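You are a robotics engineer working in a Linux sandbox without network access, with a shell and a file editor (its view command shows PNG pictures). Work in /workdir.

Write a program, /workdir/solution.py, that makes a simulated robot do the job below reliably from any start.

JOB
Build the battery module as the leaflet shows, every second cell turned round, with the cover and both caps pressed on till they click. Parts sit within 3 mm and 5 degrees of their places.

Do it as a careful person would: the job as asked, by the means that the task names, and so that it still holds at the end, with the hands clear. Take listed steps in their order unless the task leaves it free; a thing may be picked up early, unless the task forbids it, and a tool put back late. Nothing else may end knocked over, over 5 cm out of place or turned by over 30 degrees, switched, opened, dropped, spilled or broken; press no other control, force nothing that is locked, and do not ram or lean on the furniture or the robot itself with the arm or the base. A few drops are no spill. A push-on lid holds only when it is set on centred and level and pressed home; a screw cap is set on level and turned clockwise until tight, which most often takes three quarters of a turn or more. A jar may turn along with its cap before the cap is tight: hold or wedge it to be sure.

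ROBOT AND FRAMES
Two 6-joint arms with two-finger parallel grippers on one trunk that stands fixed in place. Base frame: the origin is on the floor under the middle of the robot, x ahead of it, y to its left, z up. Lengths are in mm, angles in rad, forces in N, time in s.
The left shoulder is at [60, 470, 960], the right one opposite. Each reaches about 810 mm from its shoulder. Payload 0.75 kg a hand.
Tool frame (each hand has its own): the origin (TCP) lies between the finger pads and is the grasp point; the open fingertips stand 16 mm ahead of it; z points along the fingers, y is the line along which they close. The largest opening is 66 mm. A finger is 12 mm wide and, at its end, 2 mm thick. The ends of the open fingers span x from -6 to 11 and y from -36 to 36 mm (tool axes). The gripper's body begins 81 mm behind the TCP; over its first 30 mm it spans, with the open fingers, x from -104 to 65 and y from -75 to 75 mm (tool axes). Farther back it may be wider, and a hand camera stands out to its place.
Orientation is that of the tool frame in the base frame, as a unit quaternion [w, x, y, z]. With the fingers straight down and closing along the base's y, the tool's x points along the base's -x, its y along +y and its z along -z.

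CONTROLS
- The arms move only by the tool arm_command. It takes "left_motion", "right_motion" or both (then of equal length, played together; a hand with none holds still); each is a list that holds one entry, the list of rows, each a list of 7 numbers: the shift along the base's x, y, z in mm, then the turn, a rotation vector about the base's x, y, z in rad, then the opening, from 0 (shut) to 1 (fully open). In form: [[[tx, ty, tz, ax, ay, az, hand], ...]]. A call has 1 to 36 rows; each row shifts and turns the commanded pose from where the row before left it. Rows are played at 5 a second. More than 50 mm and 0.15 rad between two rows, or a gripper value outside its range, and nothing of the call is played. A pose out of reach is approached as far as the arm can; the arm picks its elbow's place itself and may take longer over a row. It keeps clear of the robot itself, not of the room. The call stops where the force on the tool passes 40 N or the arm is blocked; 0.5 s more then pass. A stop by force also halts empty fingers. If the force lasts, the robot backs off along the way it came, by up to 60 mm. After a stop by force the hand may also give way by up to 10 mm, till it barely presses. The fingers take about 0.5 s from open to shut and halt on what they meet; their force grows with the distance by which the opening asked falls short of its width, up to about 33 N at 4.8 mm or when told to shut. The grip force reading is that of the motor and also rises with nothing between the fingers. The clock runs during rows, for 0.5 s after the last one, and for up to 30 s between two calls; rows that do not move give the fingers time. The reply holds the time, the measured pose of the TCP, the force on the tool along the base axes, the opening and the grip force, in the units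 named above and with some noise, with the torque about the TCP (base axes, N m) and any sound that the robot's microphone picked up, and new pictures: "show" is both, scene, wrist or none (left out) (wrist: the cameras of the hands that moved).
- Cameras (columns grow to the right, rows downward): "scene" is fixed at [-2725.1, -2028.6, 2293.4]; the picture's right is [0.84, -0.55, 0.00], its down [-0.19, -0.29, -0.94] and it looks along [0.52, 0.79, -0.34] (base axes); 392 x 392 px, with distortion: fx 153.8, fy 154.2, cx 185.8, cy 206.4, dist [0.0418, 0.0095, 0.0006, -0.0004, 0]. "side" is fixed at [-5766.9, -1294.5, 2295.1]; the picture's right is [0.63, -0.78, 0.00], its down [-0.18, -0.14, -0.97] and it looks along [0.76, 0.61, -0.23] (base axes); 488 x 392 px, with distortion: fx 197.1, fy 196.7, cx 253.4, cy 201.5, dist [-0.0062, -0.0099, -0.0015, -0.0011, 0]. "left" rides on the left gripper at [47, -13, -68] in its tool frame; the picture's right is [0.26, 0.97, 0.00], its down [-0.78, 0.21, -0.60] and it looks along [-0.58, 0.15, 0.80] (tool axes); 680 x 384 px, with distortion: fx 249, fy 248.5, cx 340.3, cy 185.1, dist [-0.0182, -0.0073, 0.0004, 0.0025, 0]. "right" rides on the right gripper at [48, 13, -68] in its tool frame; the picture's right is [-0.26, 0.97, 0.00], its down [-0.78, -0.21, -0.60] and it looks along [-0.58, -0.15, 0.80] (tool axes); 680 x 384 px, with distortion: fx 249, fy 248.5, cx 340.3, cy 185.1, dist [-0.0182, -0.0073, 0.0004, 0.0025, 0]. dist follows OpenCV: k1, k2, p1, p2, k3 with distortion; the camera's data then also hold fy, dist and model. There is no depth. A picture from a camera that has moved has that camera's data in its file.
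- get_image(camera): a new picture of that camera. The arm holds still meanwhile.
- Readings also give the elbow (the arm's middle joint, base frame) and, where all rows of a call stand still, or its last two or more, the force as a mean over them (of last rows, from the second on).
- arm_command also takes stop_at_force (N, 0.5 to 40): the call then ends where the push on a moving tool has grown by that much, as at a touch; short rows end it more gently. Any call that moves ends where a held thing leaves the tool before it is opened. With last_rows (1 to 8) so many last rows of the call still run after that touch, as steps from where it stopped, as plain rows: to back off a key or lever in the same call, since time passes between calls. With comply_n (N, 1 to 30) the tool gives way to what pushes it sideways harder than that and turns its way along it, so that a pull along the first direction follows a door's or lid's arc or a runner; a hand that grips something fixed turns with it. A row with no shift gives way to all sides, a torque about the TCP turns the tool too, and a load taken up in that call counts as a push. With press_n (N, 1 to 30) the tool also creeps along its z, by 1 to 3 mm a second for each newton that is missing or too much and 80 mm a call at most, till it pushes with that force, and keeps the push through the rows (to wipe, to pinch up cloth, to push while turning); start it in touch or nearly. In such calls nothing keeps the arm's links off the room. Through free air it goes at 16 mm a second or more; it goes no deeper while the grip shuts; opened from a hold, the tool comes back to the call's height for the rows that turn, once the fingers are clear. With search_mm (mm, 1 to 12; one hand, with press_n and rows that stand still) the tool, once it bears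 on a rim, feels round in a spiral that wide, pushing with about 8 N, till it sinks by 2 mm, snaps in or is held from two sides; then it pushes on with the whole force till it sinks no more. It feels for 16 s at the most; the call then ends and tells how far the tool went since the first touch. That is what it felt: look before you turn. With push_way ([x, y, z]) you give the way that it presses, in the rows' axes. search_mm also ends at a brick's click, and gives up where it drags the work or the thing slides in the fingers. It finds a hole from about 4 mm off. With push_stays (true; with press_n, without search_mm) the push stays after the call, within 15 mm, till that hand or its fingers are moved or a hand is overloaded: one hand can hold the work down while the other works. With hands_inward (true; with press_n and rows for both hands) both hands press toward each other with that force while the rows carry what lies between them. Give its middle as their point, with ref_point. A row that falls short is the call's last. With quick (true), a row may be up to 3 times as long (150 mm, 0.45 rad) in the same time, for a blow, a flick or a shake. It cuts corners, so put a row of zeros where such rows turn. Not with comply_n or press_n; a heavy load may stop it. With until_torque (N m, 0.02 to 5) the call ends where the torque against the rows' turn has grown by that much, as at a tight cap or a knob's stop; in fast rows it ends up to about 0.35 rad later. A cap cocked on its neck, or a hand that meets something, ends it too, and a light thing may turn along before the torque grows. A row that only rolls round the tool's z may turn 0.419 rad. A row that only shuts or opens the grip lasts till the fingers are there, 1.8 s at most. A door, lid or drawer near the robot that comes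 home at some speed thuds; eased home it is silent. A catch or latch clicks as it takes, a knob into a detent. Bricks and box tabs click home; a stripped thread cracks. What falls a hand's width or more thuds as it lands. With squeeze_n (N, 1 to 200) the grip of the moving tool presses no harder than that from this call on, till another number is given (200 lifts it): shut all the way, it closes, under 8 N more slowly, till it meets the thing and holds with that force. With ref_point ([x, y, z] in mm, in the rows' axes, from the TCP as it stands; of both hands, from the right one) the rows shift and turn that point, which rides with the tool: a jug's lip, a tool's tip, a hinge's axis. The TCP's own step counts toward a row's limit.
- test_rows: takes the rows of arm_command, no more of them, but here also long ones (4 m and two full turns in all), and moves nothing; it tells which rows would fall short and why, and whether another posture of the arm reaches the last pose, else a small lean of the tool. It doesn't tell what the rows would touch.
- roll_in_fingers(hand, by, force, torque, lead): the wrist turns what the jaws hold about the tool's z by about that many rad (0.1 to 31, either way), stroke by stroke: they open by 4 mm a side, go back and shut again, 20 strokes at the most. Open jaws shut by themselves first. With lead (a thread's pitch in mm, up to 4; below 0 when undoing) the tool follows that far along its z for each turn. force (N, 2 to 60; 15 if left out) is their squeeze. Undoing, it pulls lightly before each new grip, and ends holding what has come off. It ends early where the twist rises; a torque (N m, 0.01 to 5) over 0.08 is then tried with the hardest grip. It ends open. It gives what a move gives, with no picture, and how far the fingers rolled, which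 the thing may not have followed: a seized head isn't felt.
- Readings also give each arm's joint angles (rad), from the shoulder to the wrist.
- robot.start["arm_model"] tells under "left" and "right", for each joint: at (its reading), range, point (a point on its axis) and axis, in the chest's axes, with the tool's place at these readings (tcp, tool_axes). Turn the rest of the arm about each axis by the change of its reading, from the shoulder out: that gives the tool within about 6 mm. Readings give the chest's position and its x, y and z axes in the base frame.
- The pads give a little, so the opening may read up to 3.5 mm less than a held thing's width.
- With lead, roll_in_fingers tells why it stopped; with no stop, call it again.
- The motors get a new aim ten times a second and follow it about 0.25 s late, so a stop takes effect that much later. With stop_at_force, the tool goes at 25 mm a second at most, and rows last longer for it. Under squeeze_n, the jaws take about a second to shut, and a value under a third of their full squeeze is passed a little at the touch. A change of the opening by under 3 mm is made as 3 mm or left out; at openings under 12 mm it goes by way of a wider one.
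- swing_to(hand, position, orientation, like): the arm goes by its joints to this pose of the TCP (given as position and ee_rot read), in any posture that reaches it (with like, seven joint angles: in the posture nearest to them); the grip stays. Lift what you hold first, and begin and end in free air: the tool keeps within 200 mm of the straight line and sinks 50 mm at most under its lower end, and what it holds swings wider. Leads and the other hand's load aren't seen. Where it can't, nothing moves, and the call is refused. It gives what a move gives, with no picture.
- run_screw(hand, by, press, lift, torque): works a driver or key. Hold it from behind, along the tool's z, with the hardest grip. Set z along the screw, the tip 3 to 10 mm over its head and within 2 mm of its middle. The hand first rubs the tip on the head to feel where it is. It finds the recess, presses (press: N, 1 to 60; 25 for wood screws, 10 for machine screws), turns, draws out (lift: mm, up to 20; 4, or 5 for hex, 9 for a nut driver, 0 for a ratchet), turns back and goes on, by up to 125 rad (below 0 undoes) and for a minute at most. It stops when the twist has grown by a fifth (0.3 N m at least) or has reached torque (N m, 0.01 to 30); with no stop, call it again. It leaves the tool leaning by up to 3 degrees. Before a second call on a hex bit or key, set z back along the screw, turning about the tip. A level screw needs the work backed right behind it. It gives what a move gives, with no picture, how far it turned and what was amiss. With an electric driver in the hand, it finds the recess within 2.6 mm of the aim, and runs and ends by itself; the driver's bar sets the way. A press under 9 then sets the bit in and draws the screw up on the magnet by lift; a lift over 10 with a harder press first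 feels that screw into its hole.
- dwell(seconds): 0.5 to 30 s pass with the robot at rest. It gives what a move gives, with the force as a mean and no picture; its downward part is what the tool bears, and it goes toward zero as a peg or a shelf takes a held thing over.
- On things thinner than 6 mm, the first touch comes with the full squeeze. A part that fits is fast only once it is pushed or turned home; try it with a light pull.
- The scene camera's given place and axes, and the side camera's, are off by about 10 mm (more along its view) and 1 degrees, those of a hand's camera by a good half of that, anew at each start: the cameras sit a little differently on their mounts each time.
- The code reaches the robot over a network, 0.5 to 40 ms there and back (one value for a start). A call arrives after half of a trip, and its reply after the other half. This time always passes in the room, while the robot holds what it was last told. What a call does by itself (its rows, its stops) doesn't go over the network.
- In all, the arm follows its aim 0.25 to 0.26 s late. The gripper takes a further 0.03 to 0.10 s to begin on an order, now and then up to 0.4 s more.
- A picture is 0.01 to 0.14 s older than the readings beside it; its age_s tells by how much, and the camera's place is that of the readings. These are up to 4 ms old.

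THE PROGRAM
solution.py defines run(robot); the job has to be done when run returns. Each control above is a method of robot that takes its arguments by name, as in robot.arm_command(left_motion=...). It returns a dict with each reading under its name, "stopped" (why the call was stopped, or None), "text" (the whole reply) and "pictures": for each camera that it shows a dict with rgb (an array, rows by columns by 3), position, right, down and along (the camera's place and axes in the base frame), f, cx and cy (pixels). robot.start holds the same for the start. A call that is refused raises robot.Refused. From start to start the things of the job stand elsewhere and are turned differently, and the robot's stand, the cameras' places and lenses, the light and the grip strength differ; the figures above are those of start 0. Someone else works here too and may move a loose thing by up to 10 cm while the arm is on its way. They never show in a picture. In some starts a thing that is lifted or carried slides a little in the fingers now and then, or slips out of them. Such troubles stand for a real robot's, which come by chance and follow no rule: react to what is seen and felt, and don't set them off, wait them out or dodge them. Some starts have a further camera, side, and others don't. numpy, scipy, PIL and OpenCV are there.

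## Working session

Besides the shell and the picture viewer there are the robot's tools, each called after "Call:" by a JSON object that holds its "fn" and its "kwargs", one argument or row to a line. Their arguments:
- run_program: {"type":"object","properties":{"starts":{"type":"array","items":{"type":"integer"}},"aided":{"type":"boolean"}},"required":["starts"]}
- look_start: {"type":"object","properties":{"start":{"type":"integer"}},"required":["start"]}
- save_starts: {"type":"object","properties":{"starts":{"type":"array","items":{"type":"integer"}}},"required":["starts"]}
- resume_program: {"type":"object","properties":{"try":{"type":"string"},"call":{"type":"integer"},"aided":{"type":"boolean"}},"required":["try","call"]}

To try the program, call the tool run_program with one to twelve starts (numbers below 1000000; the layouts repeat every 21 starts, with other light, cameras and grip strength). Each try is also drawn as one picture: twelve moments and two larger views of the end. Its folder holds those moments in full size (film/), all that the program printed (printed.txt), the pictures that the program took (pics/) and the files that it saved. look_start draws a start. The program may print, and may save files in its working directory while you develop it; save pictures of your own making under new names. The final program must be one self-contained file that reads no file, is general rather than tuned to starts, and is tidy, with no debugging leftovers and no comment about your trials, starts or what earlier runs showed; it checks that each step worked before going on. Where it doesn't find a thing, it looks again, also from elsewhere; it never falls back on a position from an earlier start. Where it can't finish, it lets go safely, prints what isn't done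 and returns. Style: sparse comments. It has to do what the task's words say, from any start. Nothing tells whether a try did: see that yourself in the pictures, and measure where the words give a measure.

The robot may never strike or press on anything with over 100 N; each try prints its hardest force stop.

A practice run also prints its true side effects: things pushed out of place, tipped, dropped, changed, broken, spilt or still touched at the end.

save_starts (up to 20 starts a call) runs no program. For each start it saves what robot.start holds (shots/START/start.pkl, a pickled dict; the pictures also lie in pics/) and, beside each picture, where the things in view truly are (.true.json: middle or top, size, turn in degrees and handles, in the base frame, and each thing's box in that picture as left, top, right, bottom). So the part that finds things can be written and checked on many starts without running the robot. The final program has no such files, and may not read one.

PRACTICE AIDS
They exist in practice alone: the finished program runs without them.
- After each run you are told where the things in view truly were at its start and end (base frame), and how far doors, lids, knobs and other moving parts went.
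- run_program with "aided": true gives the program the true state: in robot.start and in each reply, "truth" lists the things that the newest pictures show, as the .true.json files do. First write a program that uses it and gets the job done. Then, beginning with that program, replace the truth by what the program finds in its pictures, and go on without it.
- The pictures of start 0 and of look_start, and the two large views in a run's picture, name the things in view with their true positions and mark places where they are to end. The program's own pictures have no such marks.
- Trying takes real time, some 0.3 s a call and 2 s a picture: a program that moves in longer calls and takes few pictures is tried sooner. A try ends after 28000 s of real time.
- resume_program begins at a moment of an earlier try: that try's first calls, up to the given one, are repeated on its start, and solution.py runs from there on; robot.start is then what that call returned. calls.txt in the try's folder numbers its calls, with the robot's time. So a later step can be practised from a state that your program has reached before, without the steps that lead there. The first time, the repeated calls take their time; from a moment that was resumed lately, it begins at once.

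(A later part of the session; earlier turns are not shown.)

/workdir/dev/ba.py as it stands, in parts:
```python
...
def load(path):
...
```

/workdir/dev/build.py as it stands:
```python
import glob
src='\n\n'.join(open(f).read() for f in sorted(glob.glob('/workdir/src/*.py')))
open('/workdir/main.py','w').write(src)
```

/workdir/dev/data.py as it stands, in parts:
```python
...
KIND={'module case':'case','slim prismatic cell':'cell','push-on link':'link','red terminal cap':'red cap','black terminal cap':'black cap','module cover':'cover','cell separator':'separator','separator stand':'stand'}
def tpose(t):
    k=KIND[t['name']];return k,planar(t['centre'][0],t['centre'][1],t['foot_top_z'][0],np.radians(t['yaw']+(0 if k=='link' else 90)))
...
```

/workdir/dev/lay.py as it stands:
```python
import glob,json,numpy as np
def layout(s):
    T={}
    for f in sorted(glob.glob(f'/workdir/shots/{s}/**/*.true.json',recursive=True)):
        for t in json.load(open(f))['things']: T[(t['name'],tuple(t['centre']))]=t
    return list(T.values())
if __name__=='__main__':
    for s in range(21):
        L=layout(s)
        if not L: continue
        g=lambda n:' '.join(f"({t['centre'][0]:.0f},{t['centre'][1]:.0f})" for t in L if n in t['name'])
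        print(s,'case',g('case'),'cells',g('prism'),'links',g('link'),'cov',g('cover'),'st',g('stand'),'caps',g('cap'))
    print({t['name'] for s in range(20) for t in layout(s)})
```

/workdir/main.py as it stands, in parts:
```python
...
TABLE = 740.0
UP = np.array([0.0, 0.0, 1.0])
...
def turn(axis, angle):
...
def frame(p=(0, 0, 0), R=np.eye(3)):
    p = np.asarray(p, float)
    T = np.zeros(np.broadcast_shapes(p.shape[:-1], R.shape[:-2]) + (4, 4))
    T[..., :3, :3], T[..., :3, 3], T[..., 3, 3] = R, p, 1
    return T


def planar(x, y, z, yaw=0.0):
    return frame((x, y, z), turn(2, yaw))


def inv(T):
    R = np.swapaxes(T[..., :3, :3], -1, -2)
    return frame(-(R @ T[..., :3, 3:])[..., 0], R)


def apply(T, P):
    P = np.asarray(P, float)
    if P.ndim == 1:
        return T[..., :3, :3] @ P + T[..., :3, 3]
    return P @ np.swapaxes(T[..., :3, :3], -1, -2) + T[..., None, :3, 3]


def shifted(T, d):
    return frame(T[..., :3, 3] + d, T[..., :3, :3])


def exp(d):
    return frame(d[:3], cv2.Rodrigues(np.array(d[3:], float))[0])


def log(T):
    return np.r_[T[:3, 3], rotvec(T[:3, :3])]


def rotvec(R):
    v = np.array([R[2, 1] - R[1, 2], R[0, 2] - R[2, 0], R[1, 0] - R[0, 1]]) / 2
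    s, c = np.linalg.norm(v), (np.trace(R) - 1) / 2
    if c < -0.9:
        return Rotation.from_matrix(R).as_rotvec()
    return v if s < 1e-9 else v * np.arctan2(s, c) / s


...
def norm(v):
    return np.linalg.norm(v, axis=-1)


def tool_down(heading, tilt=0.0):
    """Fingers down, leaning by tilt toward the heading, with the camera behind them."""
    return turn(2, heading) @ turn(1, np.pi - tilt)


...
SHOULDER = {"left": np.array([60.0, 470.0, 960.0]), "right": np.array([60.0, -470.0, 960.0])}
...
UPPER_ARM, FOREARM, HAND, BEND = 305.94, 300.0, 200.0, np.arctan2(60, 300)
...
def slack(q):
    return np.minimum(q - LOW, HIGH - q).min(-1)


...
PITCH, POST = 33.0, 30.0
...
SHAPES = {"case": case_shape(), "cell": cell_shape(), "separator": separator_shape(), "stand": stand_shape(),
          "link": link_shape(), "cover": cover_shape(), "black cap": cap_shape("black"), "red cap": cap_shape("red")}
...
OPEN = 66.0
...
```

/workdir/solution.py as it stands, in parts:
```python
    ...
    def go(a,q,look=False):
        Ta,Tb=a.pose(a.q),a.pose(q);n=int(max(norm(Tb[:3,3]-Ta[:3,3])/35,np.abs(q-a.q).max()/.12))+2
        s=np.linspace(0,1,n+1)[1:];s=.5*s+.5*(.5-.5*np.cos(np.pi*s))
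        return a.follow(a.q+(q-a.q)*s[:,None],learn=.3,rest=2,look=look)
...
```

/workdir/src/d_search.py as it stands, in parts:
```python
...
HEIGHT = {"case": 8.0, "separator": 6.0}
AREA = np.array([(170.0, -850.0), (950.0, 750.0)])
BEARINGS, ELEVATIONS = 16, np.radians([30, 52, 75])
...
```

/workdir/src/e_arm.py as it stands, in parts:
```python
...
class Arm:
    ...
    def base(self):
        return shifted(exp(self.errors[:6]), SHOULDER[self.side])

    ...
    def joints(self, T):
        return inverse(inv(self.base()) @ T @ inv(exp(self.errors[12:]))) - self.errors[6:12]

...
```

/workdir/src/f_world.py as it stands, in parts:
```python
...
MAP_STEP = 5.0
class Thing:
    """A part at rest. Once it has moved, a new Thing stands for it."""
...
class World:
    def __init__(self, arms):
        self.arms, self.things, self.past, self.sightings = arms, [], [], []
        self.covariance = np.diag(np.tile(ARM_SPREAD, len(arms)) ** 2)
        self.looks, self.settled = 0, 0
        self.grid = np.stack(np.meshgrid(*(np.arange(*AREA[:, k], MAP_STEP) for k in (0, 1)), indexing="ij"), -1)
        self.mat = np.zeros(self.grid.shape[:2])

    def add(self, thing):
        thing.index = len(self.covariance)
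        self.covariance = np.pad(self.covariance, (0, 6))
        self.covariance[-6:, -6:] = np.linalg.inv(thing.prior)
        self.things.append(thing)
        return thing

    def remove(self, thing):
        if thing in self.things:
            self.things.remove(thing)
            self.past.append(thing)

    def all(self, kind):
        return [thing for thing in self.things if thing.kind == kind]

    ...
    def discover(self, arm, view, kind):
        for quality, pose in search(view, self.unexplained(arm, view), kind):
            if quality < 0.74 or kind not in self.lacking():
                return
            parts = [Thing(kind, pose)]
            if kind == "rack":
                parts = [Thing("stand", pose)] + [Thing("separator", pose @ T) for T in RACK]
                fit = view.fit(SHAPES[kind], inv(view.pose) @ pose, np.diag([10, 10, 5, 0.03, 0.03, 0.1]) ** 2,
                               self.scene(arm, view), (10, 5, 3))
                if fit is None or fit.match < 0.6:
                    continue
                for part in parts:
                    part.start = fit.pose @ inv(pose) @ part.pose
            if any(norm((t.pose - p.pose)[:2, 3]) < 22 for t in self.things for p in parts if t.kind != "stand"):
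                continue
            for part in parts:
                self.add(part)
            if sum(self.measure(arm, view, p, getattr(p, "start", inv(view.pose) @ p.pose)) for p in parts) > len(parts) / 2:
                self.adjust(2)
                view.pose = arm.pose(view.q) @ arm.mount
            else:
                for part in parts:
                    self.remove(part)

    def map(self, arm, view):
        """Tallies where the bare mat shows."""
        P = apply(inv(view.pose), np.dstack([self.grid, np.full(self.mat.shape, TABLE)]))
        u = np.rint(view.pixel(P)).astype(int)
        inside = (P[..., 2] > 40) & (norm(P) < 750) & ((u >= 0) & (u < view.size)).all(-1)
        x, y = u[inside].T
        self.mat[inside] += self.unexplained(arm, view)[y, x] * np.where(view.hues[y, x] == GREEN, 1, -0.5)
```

View /tmp/m.png

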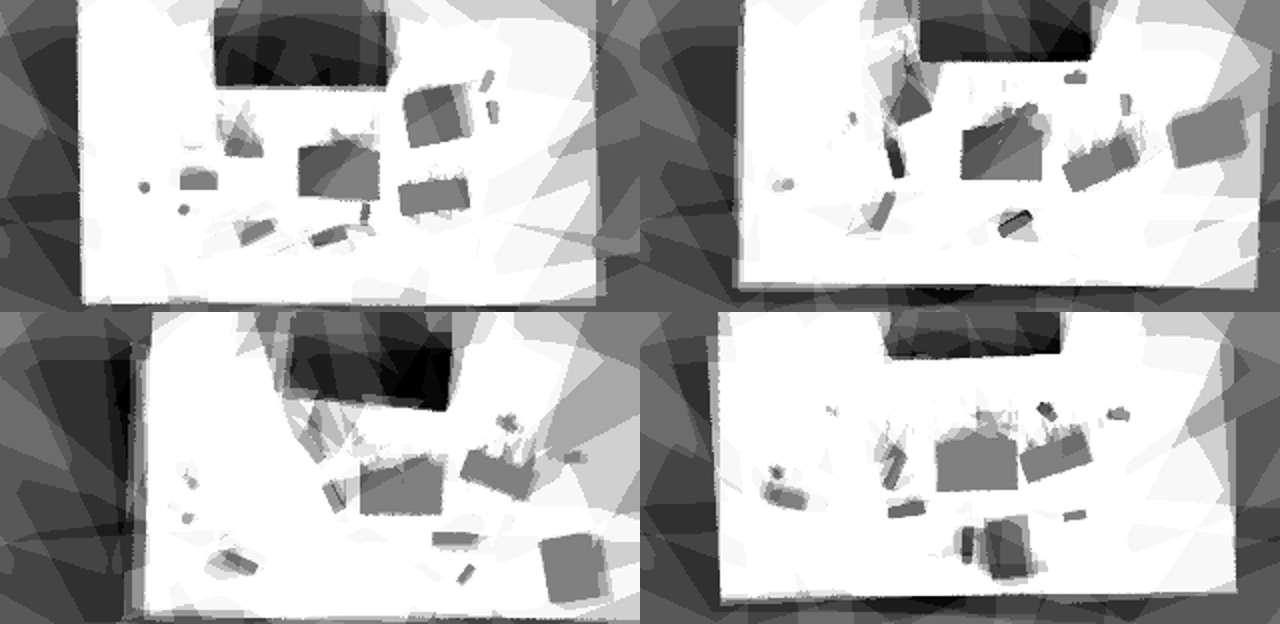

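```bash
cd /workdir && python3 - <<'E'
s=open('src/f_world.py').read()
s=s.replace('''            else:
                for part in parts:
                    self.remove(part)
''','''            else:
                del self.things[-len(parts):], self.sightings[self.settled:]
                self.covariance = self.covariance[:parts[0].index, :parts[0].index]
''')
s+='''
    def chart(self):
        """Finds the table's outline, and takes what else stands on it for a board that leans back."""
        outline = np.zeros(self.mat.shape, np.uint8)
        cv2.fillConvexPoly(outline, cv2.convexHull(cv2.findNonZero(cv2.erode(np.uint8(self.mat >= 1), np.ones((3, 3))))), 1)
        self.table = outline > 0
        other = cv2.morphologyEx(np.uint8((self.mat < -0.9) & self.table), cv2.MORPH_OPEN, np.ones((7, 25), np.uint8))
        count, labels = cv2.connectedComponents(other)
        self.boards = []
        for label in range(1, count):
            columns = np.flatnonzero((labels == label).any(0))
            x, y = self.grid[(labels == label)[:, columns].argmax(0), columns].T
            inner = slice(len(x) // 6, len(x) - len(x) // 6)
            slope, foot = np.polyfit(y[inner] - y.mean(), x[inner], 1)
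            if np.ptp(y) > 250 and abs(slope) < 0.6 and foot > 450:
                pose = planar(foot - 5, y.mean(), TABLE, -np.arctan(slope)) @ frame(R=turn(1, 0.4))
                self.boards.append((pose, np.array([[(0, 200), (-np.ptp(y) / 2, np.ptp(y) / 2), (0, 310)]])))
                self.table &= labels != label
'''
s=s.replace("        self.mat = np.zeros(self.grid.shape[:2])\n","        self.mat = np.zeros(self.grid.shape[:2])\n        self.table, self.boards = None, []\n")
open('src/f_world.py','w').write(s)
s=open('src/d_search.py').read()
s=s.replace("AREA = np.array([(170.0, -850.0), (950.0, 750.0)])","AREA = np.array([(170.0, -900.0), (1000.0, 750.0)])")
open('src/d_search.py','w').write(s)
E
cat > src/g_plan.py <<'E'
# ---------------------------------------------------------------- planning

Grasp = namedtuple("Grasp", "pose width cost")
Plan = namedtuple("Plan", "cost arm thing grasp goal final")
ROBOT_BODY = (frame(), np.array([[(-300, 205), (-700, 700), (500, 800)]], float))
PAD = np.array([3.5, 0, 10])
SPARE = 8.0


def finger_points():
    points = []
    for z in (16, 13, 10, 6, 2, -3, -8, -14, -20, -27, -34, -42, -52, -62):
        back, front, outer = -0.8 + 0.366 * (z - 16), 8.9 - 0.2 * (z - 16), min(2.3 - 0.43 * (z - 16), 28)
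        for x in np.linspace(back, front if z > -45 else 30, 3 if z > -10 else 5):
            points += [(x, 0.1 * (16 - z), z), (x, outer, z)]
        points += [(x, outer / 2, z) for x in (back, front) if z < 4]
    return np.array(points)


FINGER_POINTS = finger_points()
BODY_BALLS = np.array([(x, y, -80, 22) for x in (-12, 12) for y in (-55, -28, 0, 28, 55)]
                      + [(0, 0, z, 42) for z in (-115, -150, -185, -215)] + [(47, y, -74, 21) for y in (-13, 13)]
                      + [(x, y, -104, 26) for x in (-50, -82) for y in (-8, 8)], float)


def hand_balls(width, held=None):
    """Balls (x, y, z, radius) that cover the hand and what it holds, in the tool frame."""
    points = [(FINGER_POINTS + (0, width / 2, 0)) * (1, s, 1) for s in (1, -1)]
    if held:
        points.append(apply(held.pose, part_points(held.kind)))
    points = np.vstack(points)
    return np.vstack([np.c_[points, np.zeros(len(points))], BODY_BALLS])


@lru_cache(None)
def part_points(kind):
    return np.vstack([list(itertools.product(*(np.linspace(a, b, int((b - a) / 22) + 2) for a, b in extent)))
                      for extent in SHAPES[kind].boxes])


def solids(world, without=()):
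    return [(t.pose, t.shape.boxes) for t in world.things if t not in without] + world.boards + [ROBOT_BODY]


def clearance(poses, balls, obstacles, table=True):
    """The least gap, 30 at most, that the balls have at each of these poses."""
    P = np.float32(apply(poses, balls[:, :3]))
    radii = np.broadcast_to(np.float32(balls[:, 3]), P.shape[:2])
    gaps = np.minimum(P[..., 2] - TABLE - radii, 30) if table else np.full(P.shape[:2], 30.0)
    for pose, boxes in obstacles:
        Q = apply(np.float32(inv(pose)), P)
        low, high = boxes[..., 0].min(0), boxes[..., 1].max(0)
        near = (np.abs(Q - (low + high) / 2) - (high - low) / 2).max(-1) < radii + 30
        d = np.abs(Q[near][:, None] - boxes.mean(2)) - np.ptp(boxes, axis=2) / 2
        d = norm(np.maximum(d, 0)) + np.minimum(d.max(-1), 0)
        gaps[near] = np.minimum(gaps[near], d.min(1, initial=99) - radii[near])
    return gaps.min(1)


@lru_cache(None)
def grasps(kind):
    """Tool poses in the part's frame, with the width gripped and a cost."""
    across, along = (0, np.pi), (np.pi / 2, -np.pi / 2)
    round_about = np.arange(12) * np.pi / 6
    families = {"cell": [(across, 28, (0, -12), 83, 0)], "separator": [(across, 3, (0,), 81, 0)],
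                "link": [(across, 18.2, (0,), 5, 0), (along, 16.2, (0,), 8, 0.2)],
                "cover": [(along, 14, (0,), 37, 0), (across, 56, (0,), 37, 0.5)],
                "red cap": [(round_about, 24, (0,), 10, 0)], "black cap": [(round_about, 24, (0,), 10, 0)]}[kind]
    found = []
    for headings, width, offsets, tip, cost in families:
        for heading, tilt, flip, offset in itertools.product(headings, np.radians(range(0, 75, 5)), (0, np.pi), offsets):
            R = tool_down(heading, tilt) @ turn(2, flip)
            p = offset * np.array([np.cos(heading), np.sin(heading), 0]) - R @ PAD
            p[2] = tip - (FINGER_POINTS[:6] * (1, 0, 1) @ R[2]).min()
            found.append((frame(p, R), width, cost + (tilt / 0.8) ** 2 + abs(offset) / 10))
    return Grasp(*map(np.array, zip(*found)))


def strain(q):
    """A cost for postures near the joints' limits; endless beyond them."""
    soft = 5 * np.maximum(0.8 - q[..., 2], 0) + 3 * np.maximum(0.55 - q[..., 4], 0) + 0.1 * q[..., 3] ** 2
    return np.where(slack(q) > 0.02, soft + np.maximum(np.abs(q[..., 5]) - 2.6, 0), np.inf)


def crowding(gap, least):
    return np.where(gap > least, 0.15 * np.maximum(6 - gap, 0), np.inf)


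def opened(width):
    return min(width + 2 * SPARE, OPEN)


def grasp_costs(arm, kind, pose, obstacles, lifts, spare, least, wanted):
    """The cost of each wanted grasp of a part at this pose, raised by the least lift that leaves room."""
    G = grasps(kind)
    costs, used = np.full(len(G.cost), np.inf), np.zeros(len(G.cost))
    for lift in lifts:
        T = shifted(pose, lift * UP) @ G.pose
        reach = np.maximum(strain(arm.joints(T)), strain(arm.joints(shifted(T, 25 * UP))))
        for width in np.unique(G.width):
            todo = np.flatnonzero(wanted & np.isfinite(reach) & np.isinf(costs) & (G.width == width))
            if len(todo):
                balls = hand_balls(min(width + 2 * spare, OPEN))
                gap = np.minimum(clearance(T[todo], balls, obstacles),
                                 clearance(T[todo], BODY_BALLS, [(shifted(pose, lift * UP), SHAPES[kind].boxes)]))
                costs[todo], used[todo] = reach[todo] + crowding(gap, least) + 0.02 * lift, lift
    return costs


def reachable(arm, kind, pose):
    return strain(arm.joints(pose[..., None, :, :] @ grasps(kind).pose))


def staging_places(world, thing):
    """Upright poses on the bare mat, well clear of its edges and of other things."""
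    room = cv2.distanceTransform(np.uint8(world.table & (world.mat >= 1)), cv2.DIST_L2, 5) * MAP_STEP
    radius = norm(thing.shape.high[:2])
    spots = world.grid[::5, ::5][room[::5, ::5] > radius + 12]
    ball = np.array([(0, 0, 0, radius)])
    gaps = clearance(frame(np.c_[spots, np.full(len(spots), TABLE + 5)]), ball, solids(world, [thing]), False)
    turns = thing.shape.turns
    yaws = np.arange(0, 2 * np.pi / turns - 0.01, np.pi / 8) if turns else np.arange(12) * np.pi / 6
    return np.array([planar(x, y, TABLE, yaw) for x, y in spots[gaps > 14] for yaw in yaws]).reshape(-1, 4, 4)


def plans(world, step, things, shunned):
    """Ways to bring one of the things to the step's place, straight or by way of the table, best first."""
    kind, G, found = step.kind, grasps(step.kind), []
    goals = step.goals(world)
    placing, picking = {}, {}
    for arm in world.arms:
        table = [cost + grasp_costs(arm, kind, goal, solids(world, things), step.lifts, 2.5, 0.8, G.cost < np.inf)
                 for goal, cost in goals]
        placing[arm] = np.min(table, 0), np.argmin(table, 0)
        for thing in things:
            picking[arm, thing] = G.cost + grasp_costs(arm, kind, thing.pose, solids(world, [thing]), [0], SPARE, 2,
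                                                       G.cost < np.inf) + shunned(arm, thing)
            total = picking[arm, thing] + placing[arm][0]
            found += [Plan(total[i], arm, thing, i, goals[placing[arm][1][i]][0], True)
                      for i in np.argsort(total)[:6] if np.isfinite(total[i])]
    if kind != "separator" and min([plan.cost for plan in found], default=np.inf) > 4:
        for thing in things:
            found += detours(world, thing, picking, placing)
    return sorted(found, key=lambda plan: plan.cost)


def detours(world, thing, picking, placing):
    kind, G, found = thing.kind, grasps(thing.kind), []
    places = staging_places(world, thing)

    def leg(arm, own):
        best = np.argsort(own)[:30]
        best = best[np.isfinite(own[best])]
        if not len(best):
            return np.full(len(places), np.inf)
        return (strain(arm.joints(places[:, None] @ G.pose[best])) + own[best]).min(1)

    second = np.min([leg(arm, G.cost + placing[arm][0]) for arm in world.arms], 0)
    obstacles = solids(world, [thing])
    for arm in world.arms:
        own = picking[arm, thing]
        rough = leg(arm, own) + second + 0.002 * norm(places[:, :2, 3] - thing.pose[:2, 3])
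        tried = 0
        while tried < 12 and rough.min(initial=np.inf) < np.inf:
            place, tried = places[rough.argmin()], tried + 1
            rough[norm(places[:, :2, 3] - place[:2, 3]) < 30] += 0.7
            first = own + grasp_costs(arm, kind, place, obstacles, [0], 4, 3, own < own.min() + 3)
            then = min((G.cost + placing[a][0] + grasp_costs(a, kind, place, obstacles, [0], SPARE, 4,
                                                             np.isfinite(placing[a][0]))).min() for a in world.arms)
            if np.isfinite(first.min() + then):
                found.append(Plan(first.min() + then + 3, arm, thing, first.argmin(), place, False))
    return found


def within_reach(arm, T):
    """The pose, drawn in toward the shoulder where it is too far."""
    d = apply(T, (0, 0, -HAND)) - arm.base()[:3, 3]
    level = norm(d[..., :2])
    excess = np.maximum(level - np.sqrt(np.maximum(598 ** 2 - d[..., 2] ** 2, 1)), 0)
    return shifted(T, -d * (1, 1, 0) * (excess / level)[..., None])


def straight(arm, A, B, step=6.0):
    d = log(inv(A) @ B)
    count = int(max(norm(d[:3]) / step, norm(d[3:]) / 0.04)) + 1
    return arm.joints(within_reach(arm, np.array([A @ exp(d * s) for s in np.linspace(0, 1, count + 1)])))


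def crossings(arm, a, b):
    """Ways from one posture to another: level ones first, round either way, then straight in the joints."""
    A, B, shoulder = arm.pose(a), arm.pose(b), arm.base()[:3, 3]
    s = np.linspace(0, 1, 41)
    ends = np.array([apply(T, (0, 0, -HAND)) - shoulder for T in (A, B)])
    r, azimuth, z = (np.interp(s, (0, 1), v) for v in (norm(ends[:, :2]), np.arctan2(ends[:, 1], ends[:, 0]), ends[:, 2]))
    wrist = shoulder + np.c_[r * np.cos(azimuth), r * np.sin(azimuth), z]
    D = B[:3, :3] @ A[:3, :3].T
    yaw = np.arctan2(D[1, 0] - D[0, 1], D[0, 0] + D[1, 1])
    for swing in (yaw, yaw - np.copysign(2 * np.pi, yaw)):
        lean = rotvec(turn(2, -swing) @ D)
        R = turn(2, swing * s) @ Rotation.from_rotvec(lean * s[:, None]).as_matrix() @ A[:3, :3]
        yield arm.joints(within_reach(arm, frame(wrist + HAND * R[:, :, 2], R)))
    yield np.linspace(a, b, 41)


def route(world, arm, start, goal, held, width, without=()):
    """Legs of joint angles that lead clear of everything: up, across and down. None if there are none."""
    A, B = arm.pose(start), arm.pose(goal)
    balls, obstacles = hand_balls(width, held), solids(world, without)
    ends = clearance(np.array([A, B]), balls, obstacles)
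    drop = max(T[2, 3] - (apply(T, balls[:, :3])[:, 2] - balls[:, 3]).min() for T in (A, B))
    fallback = None
    for height in TABLE + drop + np.array([0, 50, 90, 135, 160, 190, 230, 280]):
        up = straight(arm, A, shifted(A, max(height - A[2, 3], 0) * UP), 12)
        down = straight(arm, shifted(B, max(height - B[2, 3], 0) * UP), B, 12)
        if any(not sound(leg) or clearance(arm.pose(leg), balls, obstacles).min() < min(end, 6) - 2
               for leg, end in zip((up, down), ends)):
            continue
        for across in crossings(arm, up[-1], down[0]):
            T = arm.pose(across)
            travelled = np.minimum(norm(T[:, :3, 3] - T[0, :3, 3]), norm(T[:, :3, 3] - T[-1, :3, 3]))
            if sound(across) and (clearance(T, balls, obstacles) > np.minimum(8 + 0.3 * travelled, 24)).all():
                if not held or (T[:, 2, :3] @ A[2, :3]).min() > min(B[2, :3] @ A[2, :3], 0.94) - 0.01:
                    return up, across, down
                fallback = fallback or (up, across, down)
    return fallback


def sound(path):
    return slack(path).min() > min(slack(path[0]), slack(path[-1]), 0) - 0.03 and np.abs(np.diff(path, axis=0)).max() < 0.45


def viewpoints(world, arm, point, distances, without=()):
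    """Postures, with their costs, from which the camera sees the point between the open fingers."""
    R = np.array([tool_down(heading, tilt) @ turn(2, flip) for heading in np.arange(16) * np.pi / 8
                  for tilt in np.radians([0, 15, 30, 45]) for flip in (0, np.pi)])
    T = np.concatenate([frame(point - R @ apply(arm.mount, (0, -0.08 * d, d)), R) for d in distances])
    q, rays = arm.joints(T), apply(T, arm.mount[:3, 3]) - point
    cost = strain(q) + 3 * (1 - rays[:, 2] / norm(rays)) + norm(rays) / 150 + 0.4 * np.abs(q - arm.q).max(1)
    keep = np.flatnonzero(np.isfinite(cost) & (rays[:, 2] > 0.5 * norm(rays)))
    keep = keep[clearance(T[keep], hand_balls(OPEN), solids(world)) > 18]
    sight = np.array([(*(apply(arm.mount, (0, -0.08 * s, s))), 0) for s in np.linspace(0.3, 0.95, 16)])
    for i in keep:
        balls = np.c_[np.linspace(0.12, 0.8, 16)[:, None] * rays[i], np.zeros(16)]
        cost[i] += 0.2 * max(10 - clearance(frame(point)[None], balls, solids(world, without), False)[0], 0)
    return [(cost[i], q[i], point + rays[i]) for i in keep]
E
python3 - <<'E'
s=open('/workdir/src/g_plan.py').read()
s=s.replace('''    sight = np.array([(*(apply(arm.mount, (0, -0.08 * s, s))), 0) for s in np.linspace(0.3, 0.95, 16)])
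    for i in keep:
        balls = np.c_[np.linspace(0.12, 0.8, 16)[:, None] * rays[i], np.zeros(16)]
        cost[i] += 0.2 * max(10 - clearance(frame(point)[None], balls, solids(world, without), False)[0], 0)
''','''    sight = point + np.linspace(0.12, 0.8, 16)[:, None, None] * rays[keep]
    gaps = clearance(frame(sight.reshape(-1, 3)), np.zeros((1, 4)), solids(world, without), False)
    cost[keep] += 0.2 * np.maximum(10 - gaps.reshape(16, -1).min(0), 0)
''').replace('''    costs, used = np.full(len(G.cost), np.inf), np.zeros(len(G.cost))
''','''    costs = np.full(len(G.cost), np.inf)
''').replace("costs[todo], used[todo] = reach[todo] + crowding(gap, least) + 0.02 * lift, lift","costs[todo] = reach[todo] + crowding(gap, least) + 0.02 * lift").replace('''def reachable(arm, kind, pose):
    return strain(arm.joints(pose[..., None, :, :] @ grasps(kind).pose))


''','')
open('/workdir/src/g_plan.py','w').write(s)
E
cat > src/h_steps.py <<'E'
# ---------------------------------------------------------------- the leaflet's steps

FLOOR, RIB, WASHER, COVER = 2.0, 23.0, 101.0, 88.0


class Step:
    """A part's place in the case's frame, and how far above it the fingers may let go."""

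    def __init__(self, name, kind, x, y, z, yaw, lifts, leans=(0,)):
        self.name, self.kind, self.pose, self.lifts, self.leans = name, kind, planar(x, y, z, yaw), lifts, leans
        self.thing = None

    def place(self, world):
        return world.all("case")[0].pose @ self.pose

    def goals(self, world):
        """The poses that would do, with a cost for those that lean."""
        turns = SHAPES[self.kind].turns or 12
        return [(self.place(world) @ frame(R=turn(2, k * 2 * np.pi / turns) @ turn(0, a) @ turn(1, b)), 12 * (abs(a) + abs(b)))
                for k in range(turns) for a in self.leans for b in self.leans]


def leaflet_steps():
    slot = {k: (2.5 - k) * PITCH for k in (1, 2, 3, 4)}
    steps = [Step(f"cell {k}", "cell", 0, slot[k], FLOOR, 0 if k % 2 else np.pi, (0, 8, 12, 15, 17.5)) for k in (1, 3, 2, 4)]
    steps += [Step(f"separator {k}", "separator", 0, (2 - k) * PITCH, RIB, 0, (0, 4, 8, 14, 20)) for k in (1, 2, 3)]
    steps += [Step(f"link {k}-{k + 1}", "link", POST if k % 2 else -POST, (2 - k) * PITCH, WASHER, np.pi / 2,
                   (0, 3, 5, 7), (0, -0.14, 0.14)) for k in (1, 3, 2)]
    steps.append(Step("cover", "cover", 0, 0, COVER, 0, (0,)))
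    return steps + [Step(kind, kind, -POST, slot[k], COVER + 28, 0, (0,)) for kind, k in (("black cap", 1), ("red cap", 4))]
E
python3 dev/build.py && cat > dev/t_plan.py <<'E'
from data import *
from lay import layout
import glob,re
def full_layout(s):
    L={(t['name'],tuple(t['centre'])):t for t in layout(s) if t['name'] in KIND}
    for f in glob.glob(f'/workdir/runs/009_start{s}/log.pkl'):
        for h,r in pickle.load(open(f,'rb'))[1]:
            for t in r['truth']:
                if t['name'] in KIND: L[(t['name'],tuple(t['centre']))]=t
    return [tpose(t) for t in L.values()]
class FakeArm(Arm):
    def __init__(s,side):
        s.side=side;s.errors=np.zeros(18);s.held=None;s.q=s.joints(frame((310,np.sign(SHOULDER[side][1])*500,1030),tool_down(0)))
def fake_world(s):
    W=World([FakeArm(h) for h in SHOULDER])
    for k,T in full_layout(s): W.add(Thing(k,T))
    c=W.all('case')[0].pose[:3,3];g=W.grid
    W.mat=np.where((g[...,0]>c[0]-325)&(g[...,1]<560)&(g[...,1]>-700),2.,-2);W.mat[(g[...,0]>c[0]+200)&(np.abs(g[...,1]-c[1])<210)&(g[...,0]<990)]=-2;W.chart()
    return W
Held=namedtuple('Held','kind shape pose')
if __name__=='__main__':
  for s in map(int,sys.argv[1:]):
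    W=fake_world(s);out=[];t0=time.time()
    for step in leaflet_steps():
        o=''
        for rep in range(3):
            things=[t for t in W.all(step.kind) if t.loose]
            if not things: o='none';break
            P=plans(W,step,things,lambda a,t:0);G=grasps(step.kind);ok=False
            for n,p in enumerate(P[:12]):
                g=G.pose[p.grasp];a=p.arm;qa=a.joints(shifted(p.thing.pose@g,10*UP));qb=a.joints(within_reach(a,shifted(p.goal@g,({'cell':112,'separator':95}.get(step.kind,25) if p.final else 15)*UP)))
                if route(W,a,qa,qb,Held(step.kind,None,inv(g)),G.width[p.grasp],[p.thing]) is not None: ok=True;break
            if not ok: o+=f'FAIL{len(P)}';W.remove(things[0]);break
            o+=f"{a.side[0]}{np.degrees(np.arccos(-g[2,2])):.0f}{'f' if g[2,0]>1e-3 else ''}{'*'*n}"+('' if p.final else '>')
            W.remove(p.thing)
            if p.final: o+=f'/{p.cost:.0f}';break
            W.add(Thing(step.kind,p.goal))
        W.add(Thing(step.kind,step.place(W),loose=False));out.append(o)
    print(s,W.all('case')[0].pose[:2,3].astype(int),' '.join(out),f'{time.time()-t0:.0f}s',flush=True)
E
cd dev && (python3 t_plan.py 0 1 2 3 4 5 6 7 8 > /tmp/a.txt 2>&1 & python3 t_plan.py 10 11 12 13 14 15 16 17 18 19 20 > /tmp/b.txt 2>&1; wait; cat /tmp/a.txt /tmp/b.txt)
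```

```text
0 [ 555 -100] r30f/2 l0>r15/0 l15>r25/1 l45>r10/1 r25f/0 r20/0 r15/0 r35f/2 r20f/1 none FAIL0 l40f/1 l0>r5/0 17s
1 [ 555 -100] r30f/1 l0>r15/0 l10>r25/1 l20>r10f/1 r25f/0 r20f/0 r15f/0 r35f/2 r20f/1 r35/1 FAIL0 l40f/1 l0>r5/0 21s
2 [455   0] l5f/1 r15f/0 l15f/1 l40>r5f/1 r35f/1 r25f/0 r10f/0 r35f/2 r20/1 r15f/1 r25/1 l0/0 l25/0 20s
3 [ 555 -100] l0>r30f/1 l0>r15/0 l20>r25/1 FAIL0 r25f/1 r20/0 r15/0 r35f/2 r20f/1 r15f/1 FAIL0 l40f/1 l0>r5/0 22s
4 [ 505 -100] r20/1 r45/1 l0>r10f/1 l20>r0/1 r15/0 r5f/0 r0/0 r25f/1 r15/1 r35/2 r10>r10/0 l30/1 l55/2 19s
5 [ 555 -100] r30f/2 r45/1 l0>r25/1 l0>r10/1 r25f/0 r20f/0 r15f/0 r35f/2 r20f/1 r15f/1 r35/1 l40f/1 none 14s
6 [505 -50] l35f/2 r30f/0 l0>r25/1 l30f>r5f/1 r30f/0 r20f/0 r10f/0 r40f/2 r25/1 FAIL0 r20f>r20f/0 l20/0 l45/1 19s
7 [ 455 -200] r20/1 r20/0 l0>r0/1 l10f>r0/1 r0/0 r0/0 r0/0 r0/1 r5f/1 r10f/1 r0/0 l45/1 none 19s
8 [505 -50] l35f/2 r15/0 l45f/3 l15>r5f/1 r30/0 r20/0 r10f/0 r40f/2 r20/1 r10f/1 r25/0 l20/0 l45f/1 18s
10 [605 -50] r60/5 l0>r40f/1 l15f>r50/3 FAIL0 r60f/3 r50/2 r35f/1 r55/6 r45f/2 r35/3 r60/4 l40f/1 l0>r25/0 18s
11 [ 555 -150] r20/1 r40/1 l0>r15/1 l40f>r5/1 r15f/0 r10f/0 r5/0 r25f/1 r15/1 r5/1 r40/1 l50/2 l0>r0/0 20s
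12 [505 -50] l35f/2 r35/1 l40f/3 FAIL0 r30f/0 r20f/0 r10f/0 r40f/2 r25/1 r10f/1 r25/1 l20/0 l45/1 14s
13 [ 455 -100] r5f/1 l0>r0/0 l0>r0/1 l20f>r0/1 r0/0 r0/0 r0/0 r10f/1 r0/1 r20/2 r0/0 l25f/0 l45/1 25s
14 [ 505 -250] r0/1 r10/0 r40/2 r30/2 r0/0 r0/0 r0/0 r0/1 r10f/1 r10f/1 r0/0 l0>r0/0 l0>r0/0 24s
15 [455 -50] r20f/1 l50f/2 r35f/1 l10f>r0/1 r15f/0 r5f/0 r0/0 r25f/1 r5f/1 r0/1 r10/0 l15/0 l35/1 19s
16 [555   0] l30f/1 r40f/1 l40f/2 FAIL0 r60/3 r50/2 r35f/1 r0>l45f/2 r55/3 r40f/2 FAIL0 l20/0 none 13s
17 [505   0] l20/1 r30/0 l30f/1 l30f>r20/1 r60f/3 r35/2 r25/0 r55/3 r35f/2 r30/1 r35f/1 l10/0 l30/1 17s
18 [555   0] l30f/1 l60f/3 l45f/2 FAIL0 r60/3 r50/2 r35f/2 r0>l45f/2 r45f/2 r40/2 r15>r55f/2 l20/0 l40f/1 16s
19 [ 555 -100] r30f/1 r40f/1 l0>r25/1 l15>r10/1 r25/1 r20/0 r15/0 r35f/2 r25/1 r30/1 r20f/1 l40f/1 l0>r5/0 20s
20 [ 555 -100] r30f/1 l0>r15/0 l0>r25/1 FAIL0 r25f/0 r20/0 r15/0 r35f/2 r20f/1 r15/1 r25f>r30/0 l40f/1 l0>r5/0 21s
```

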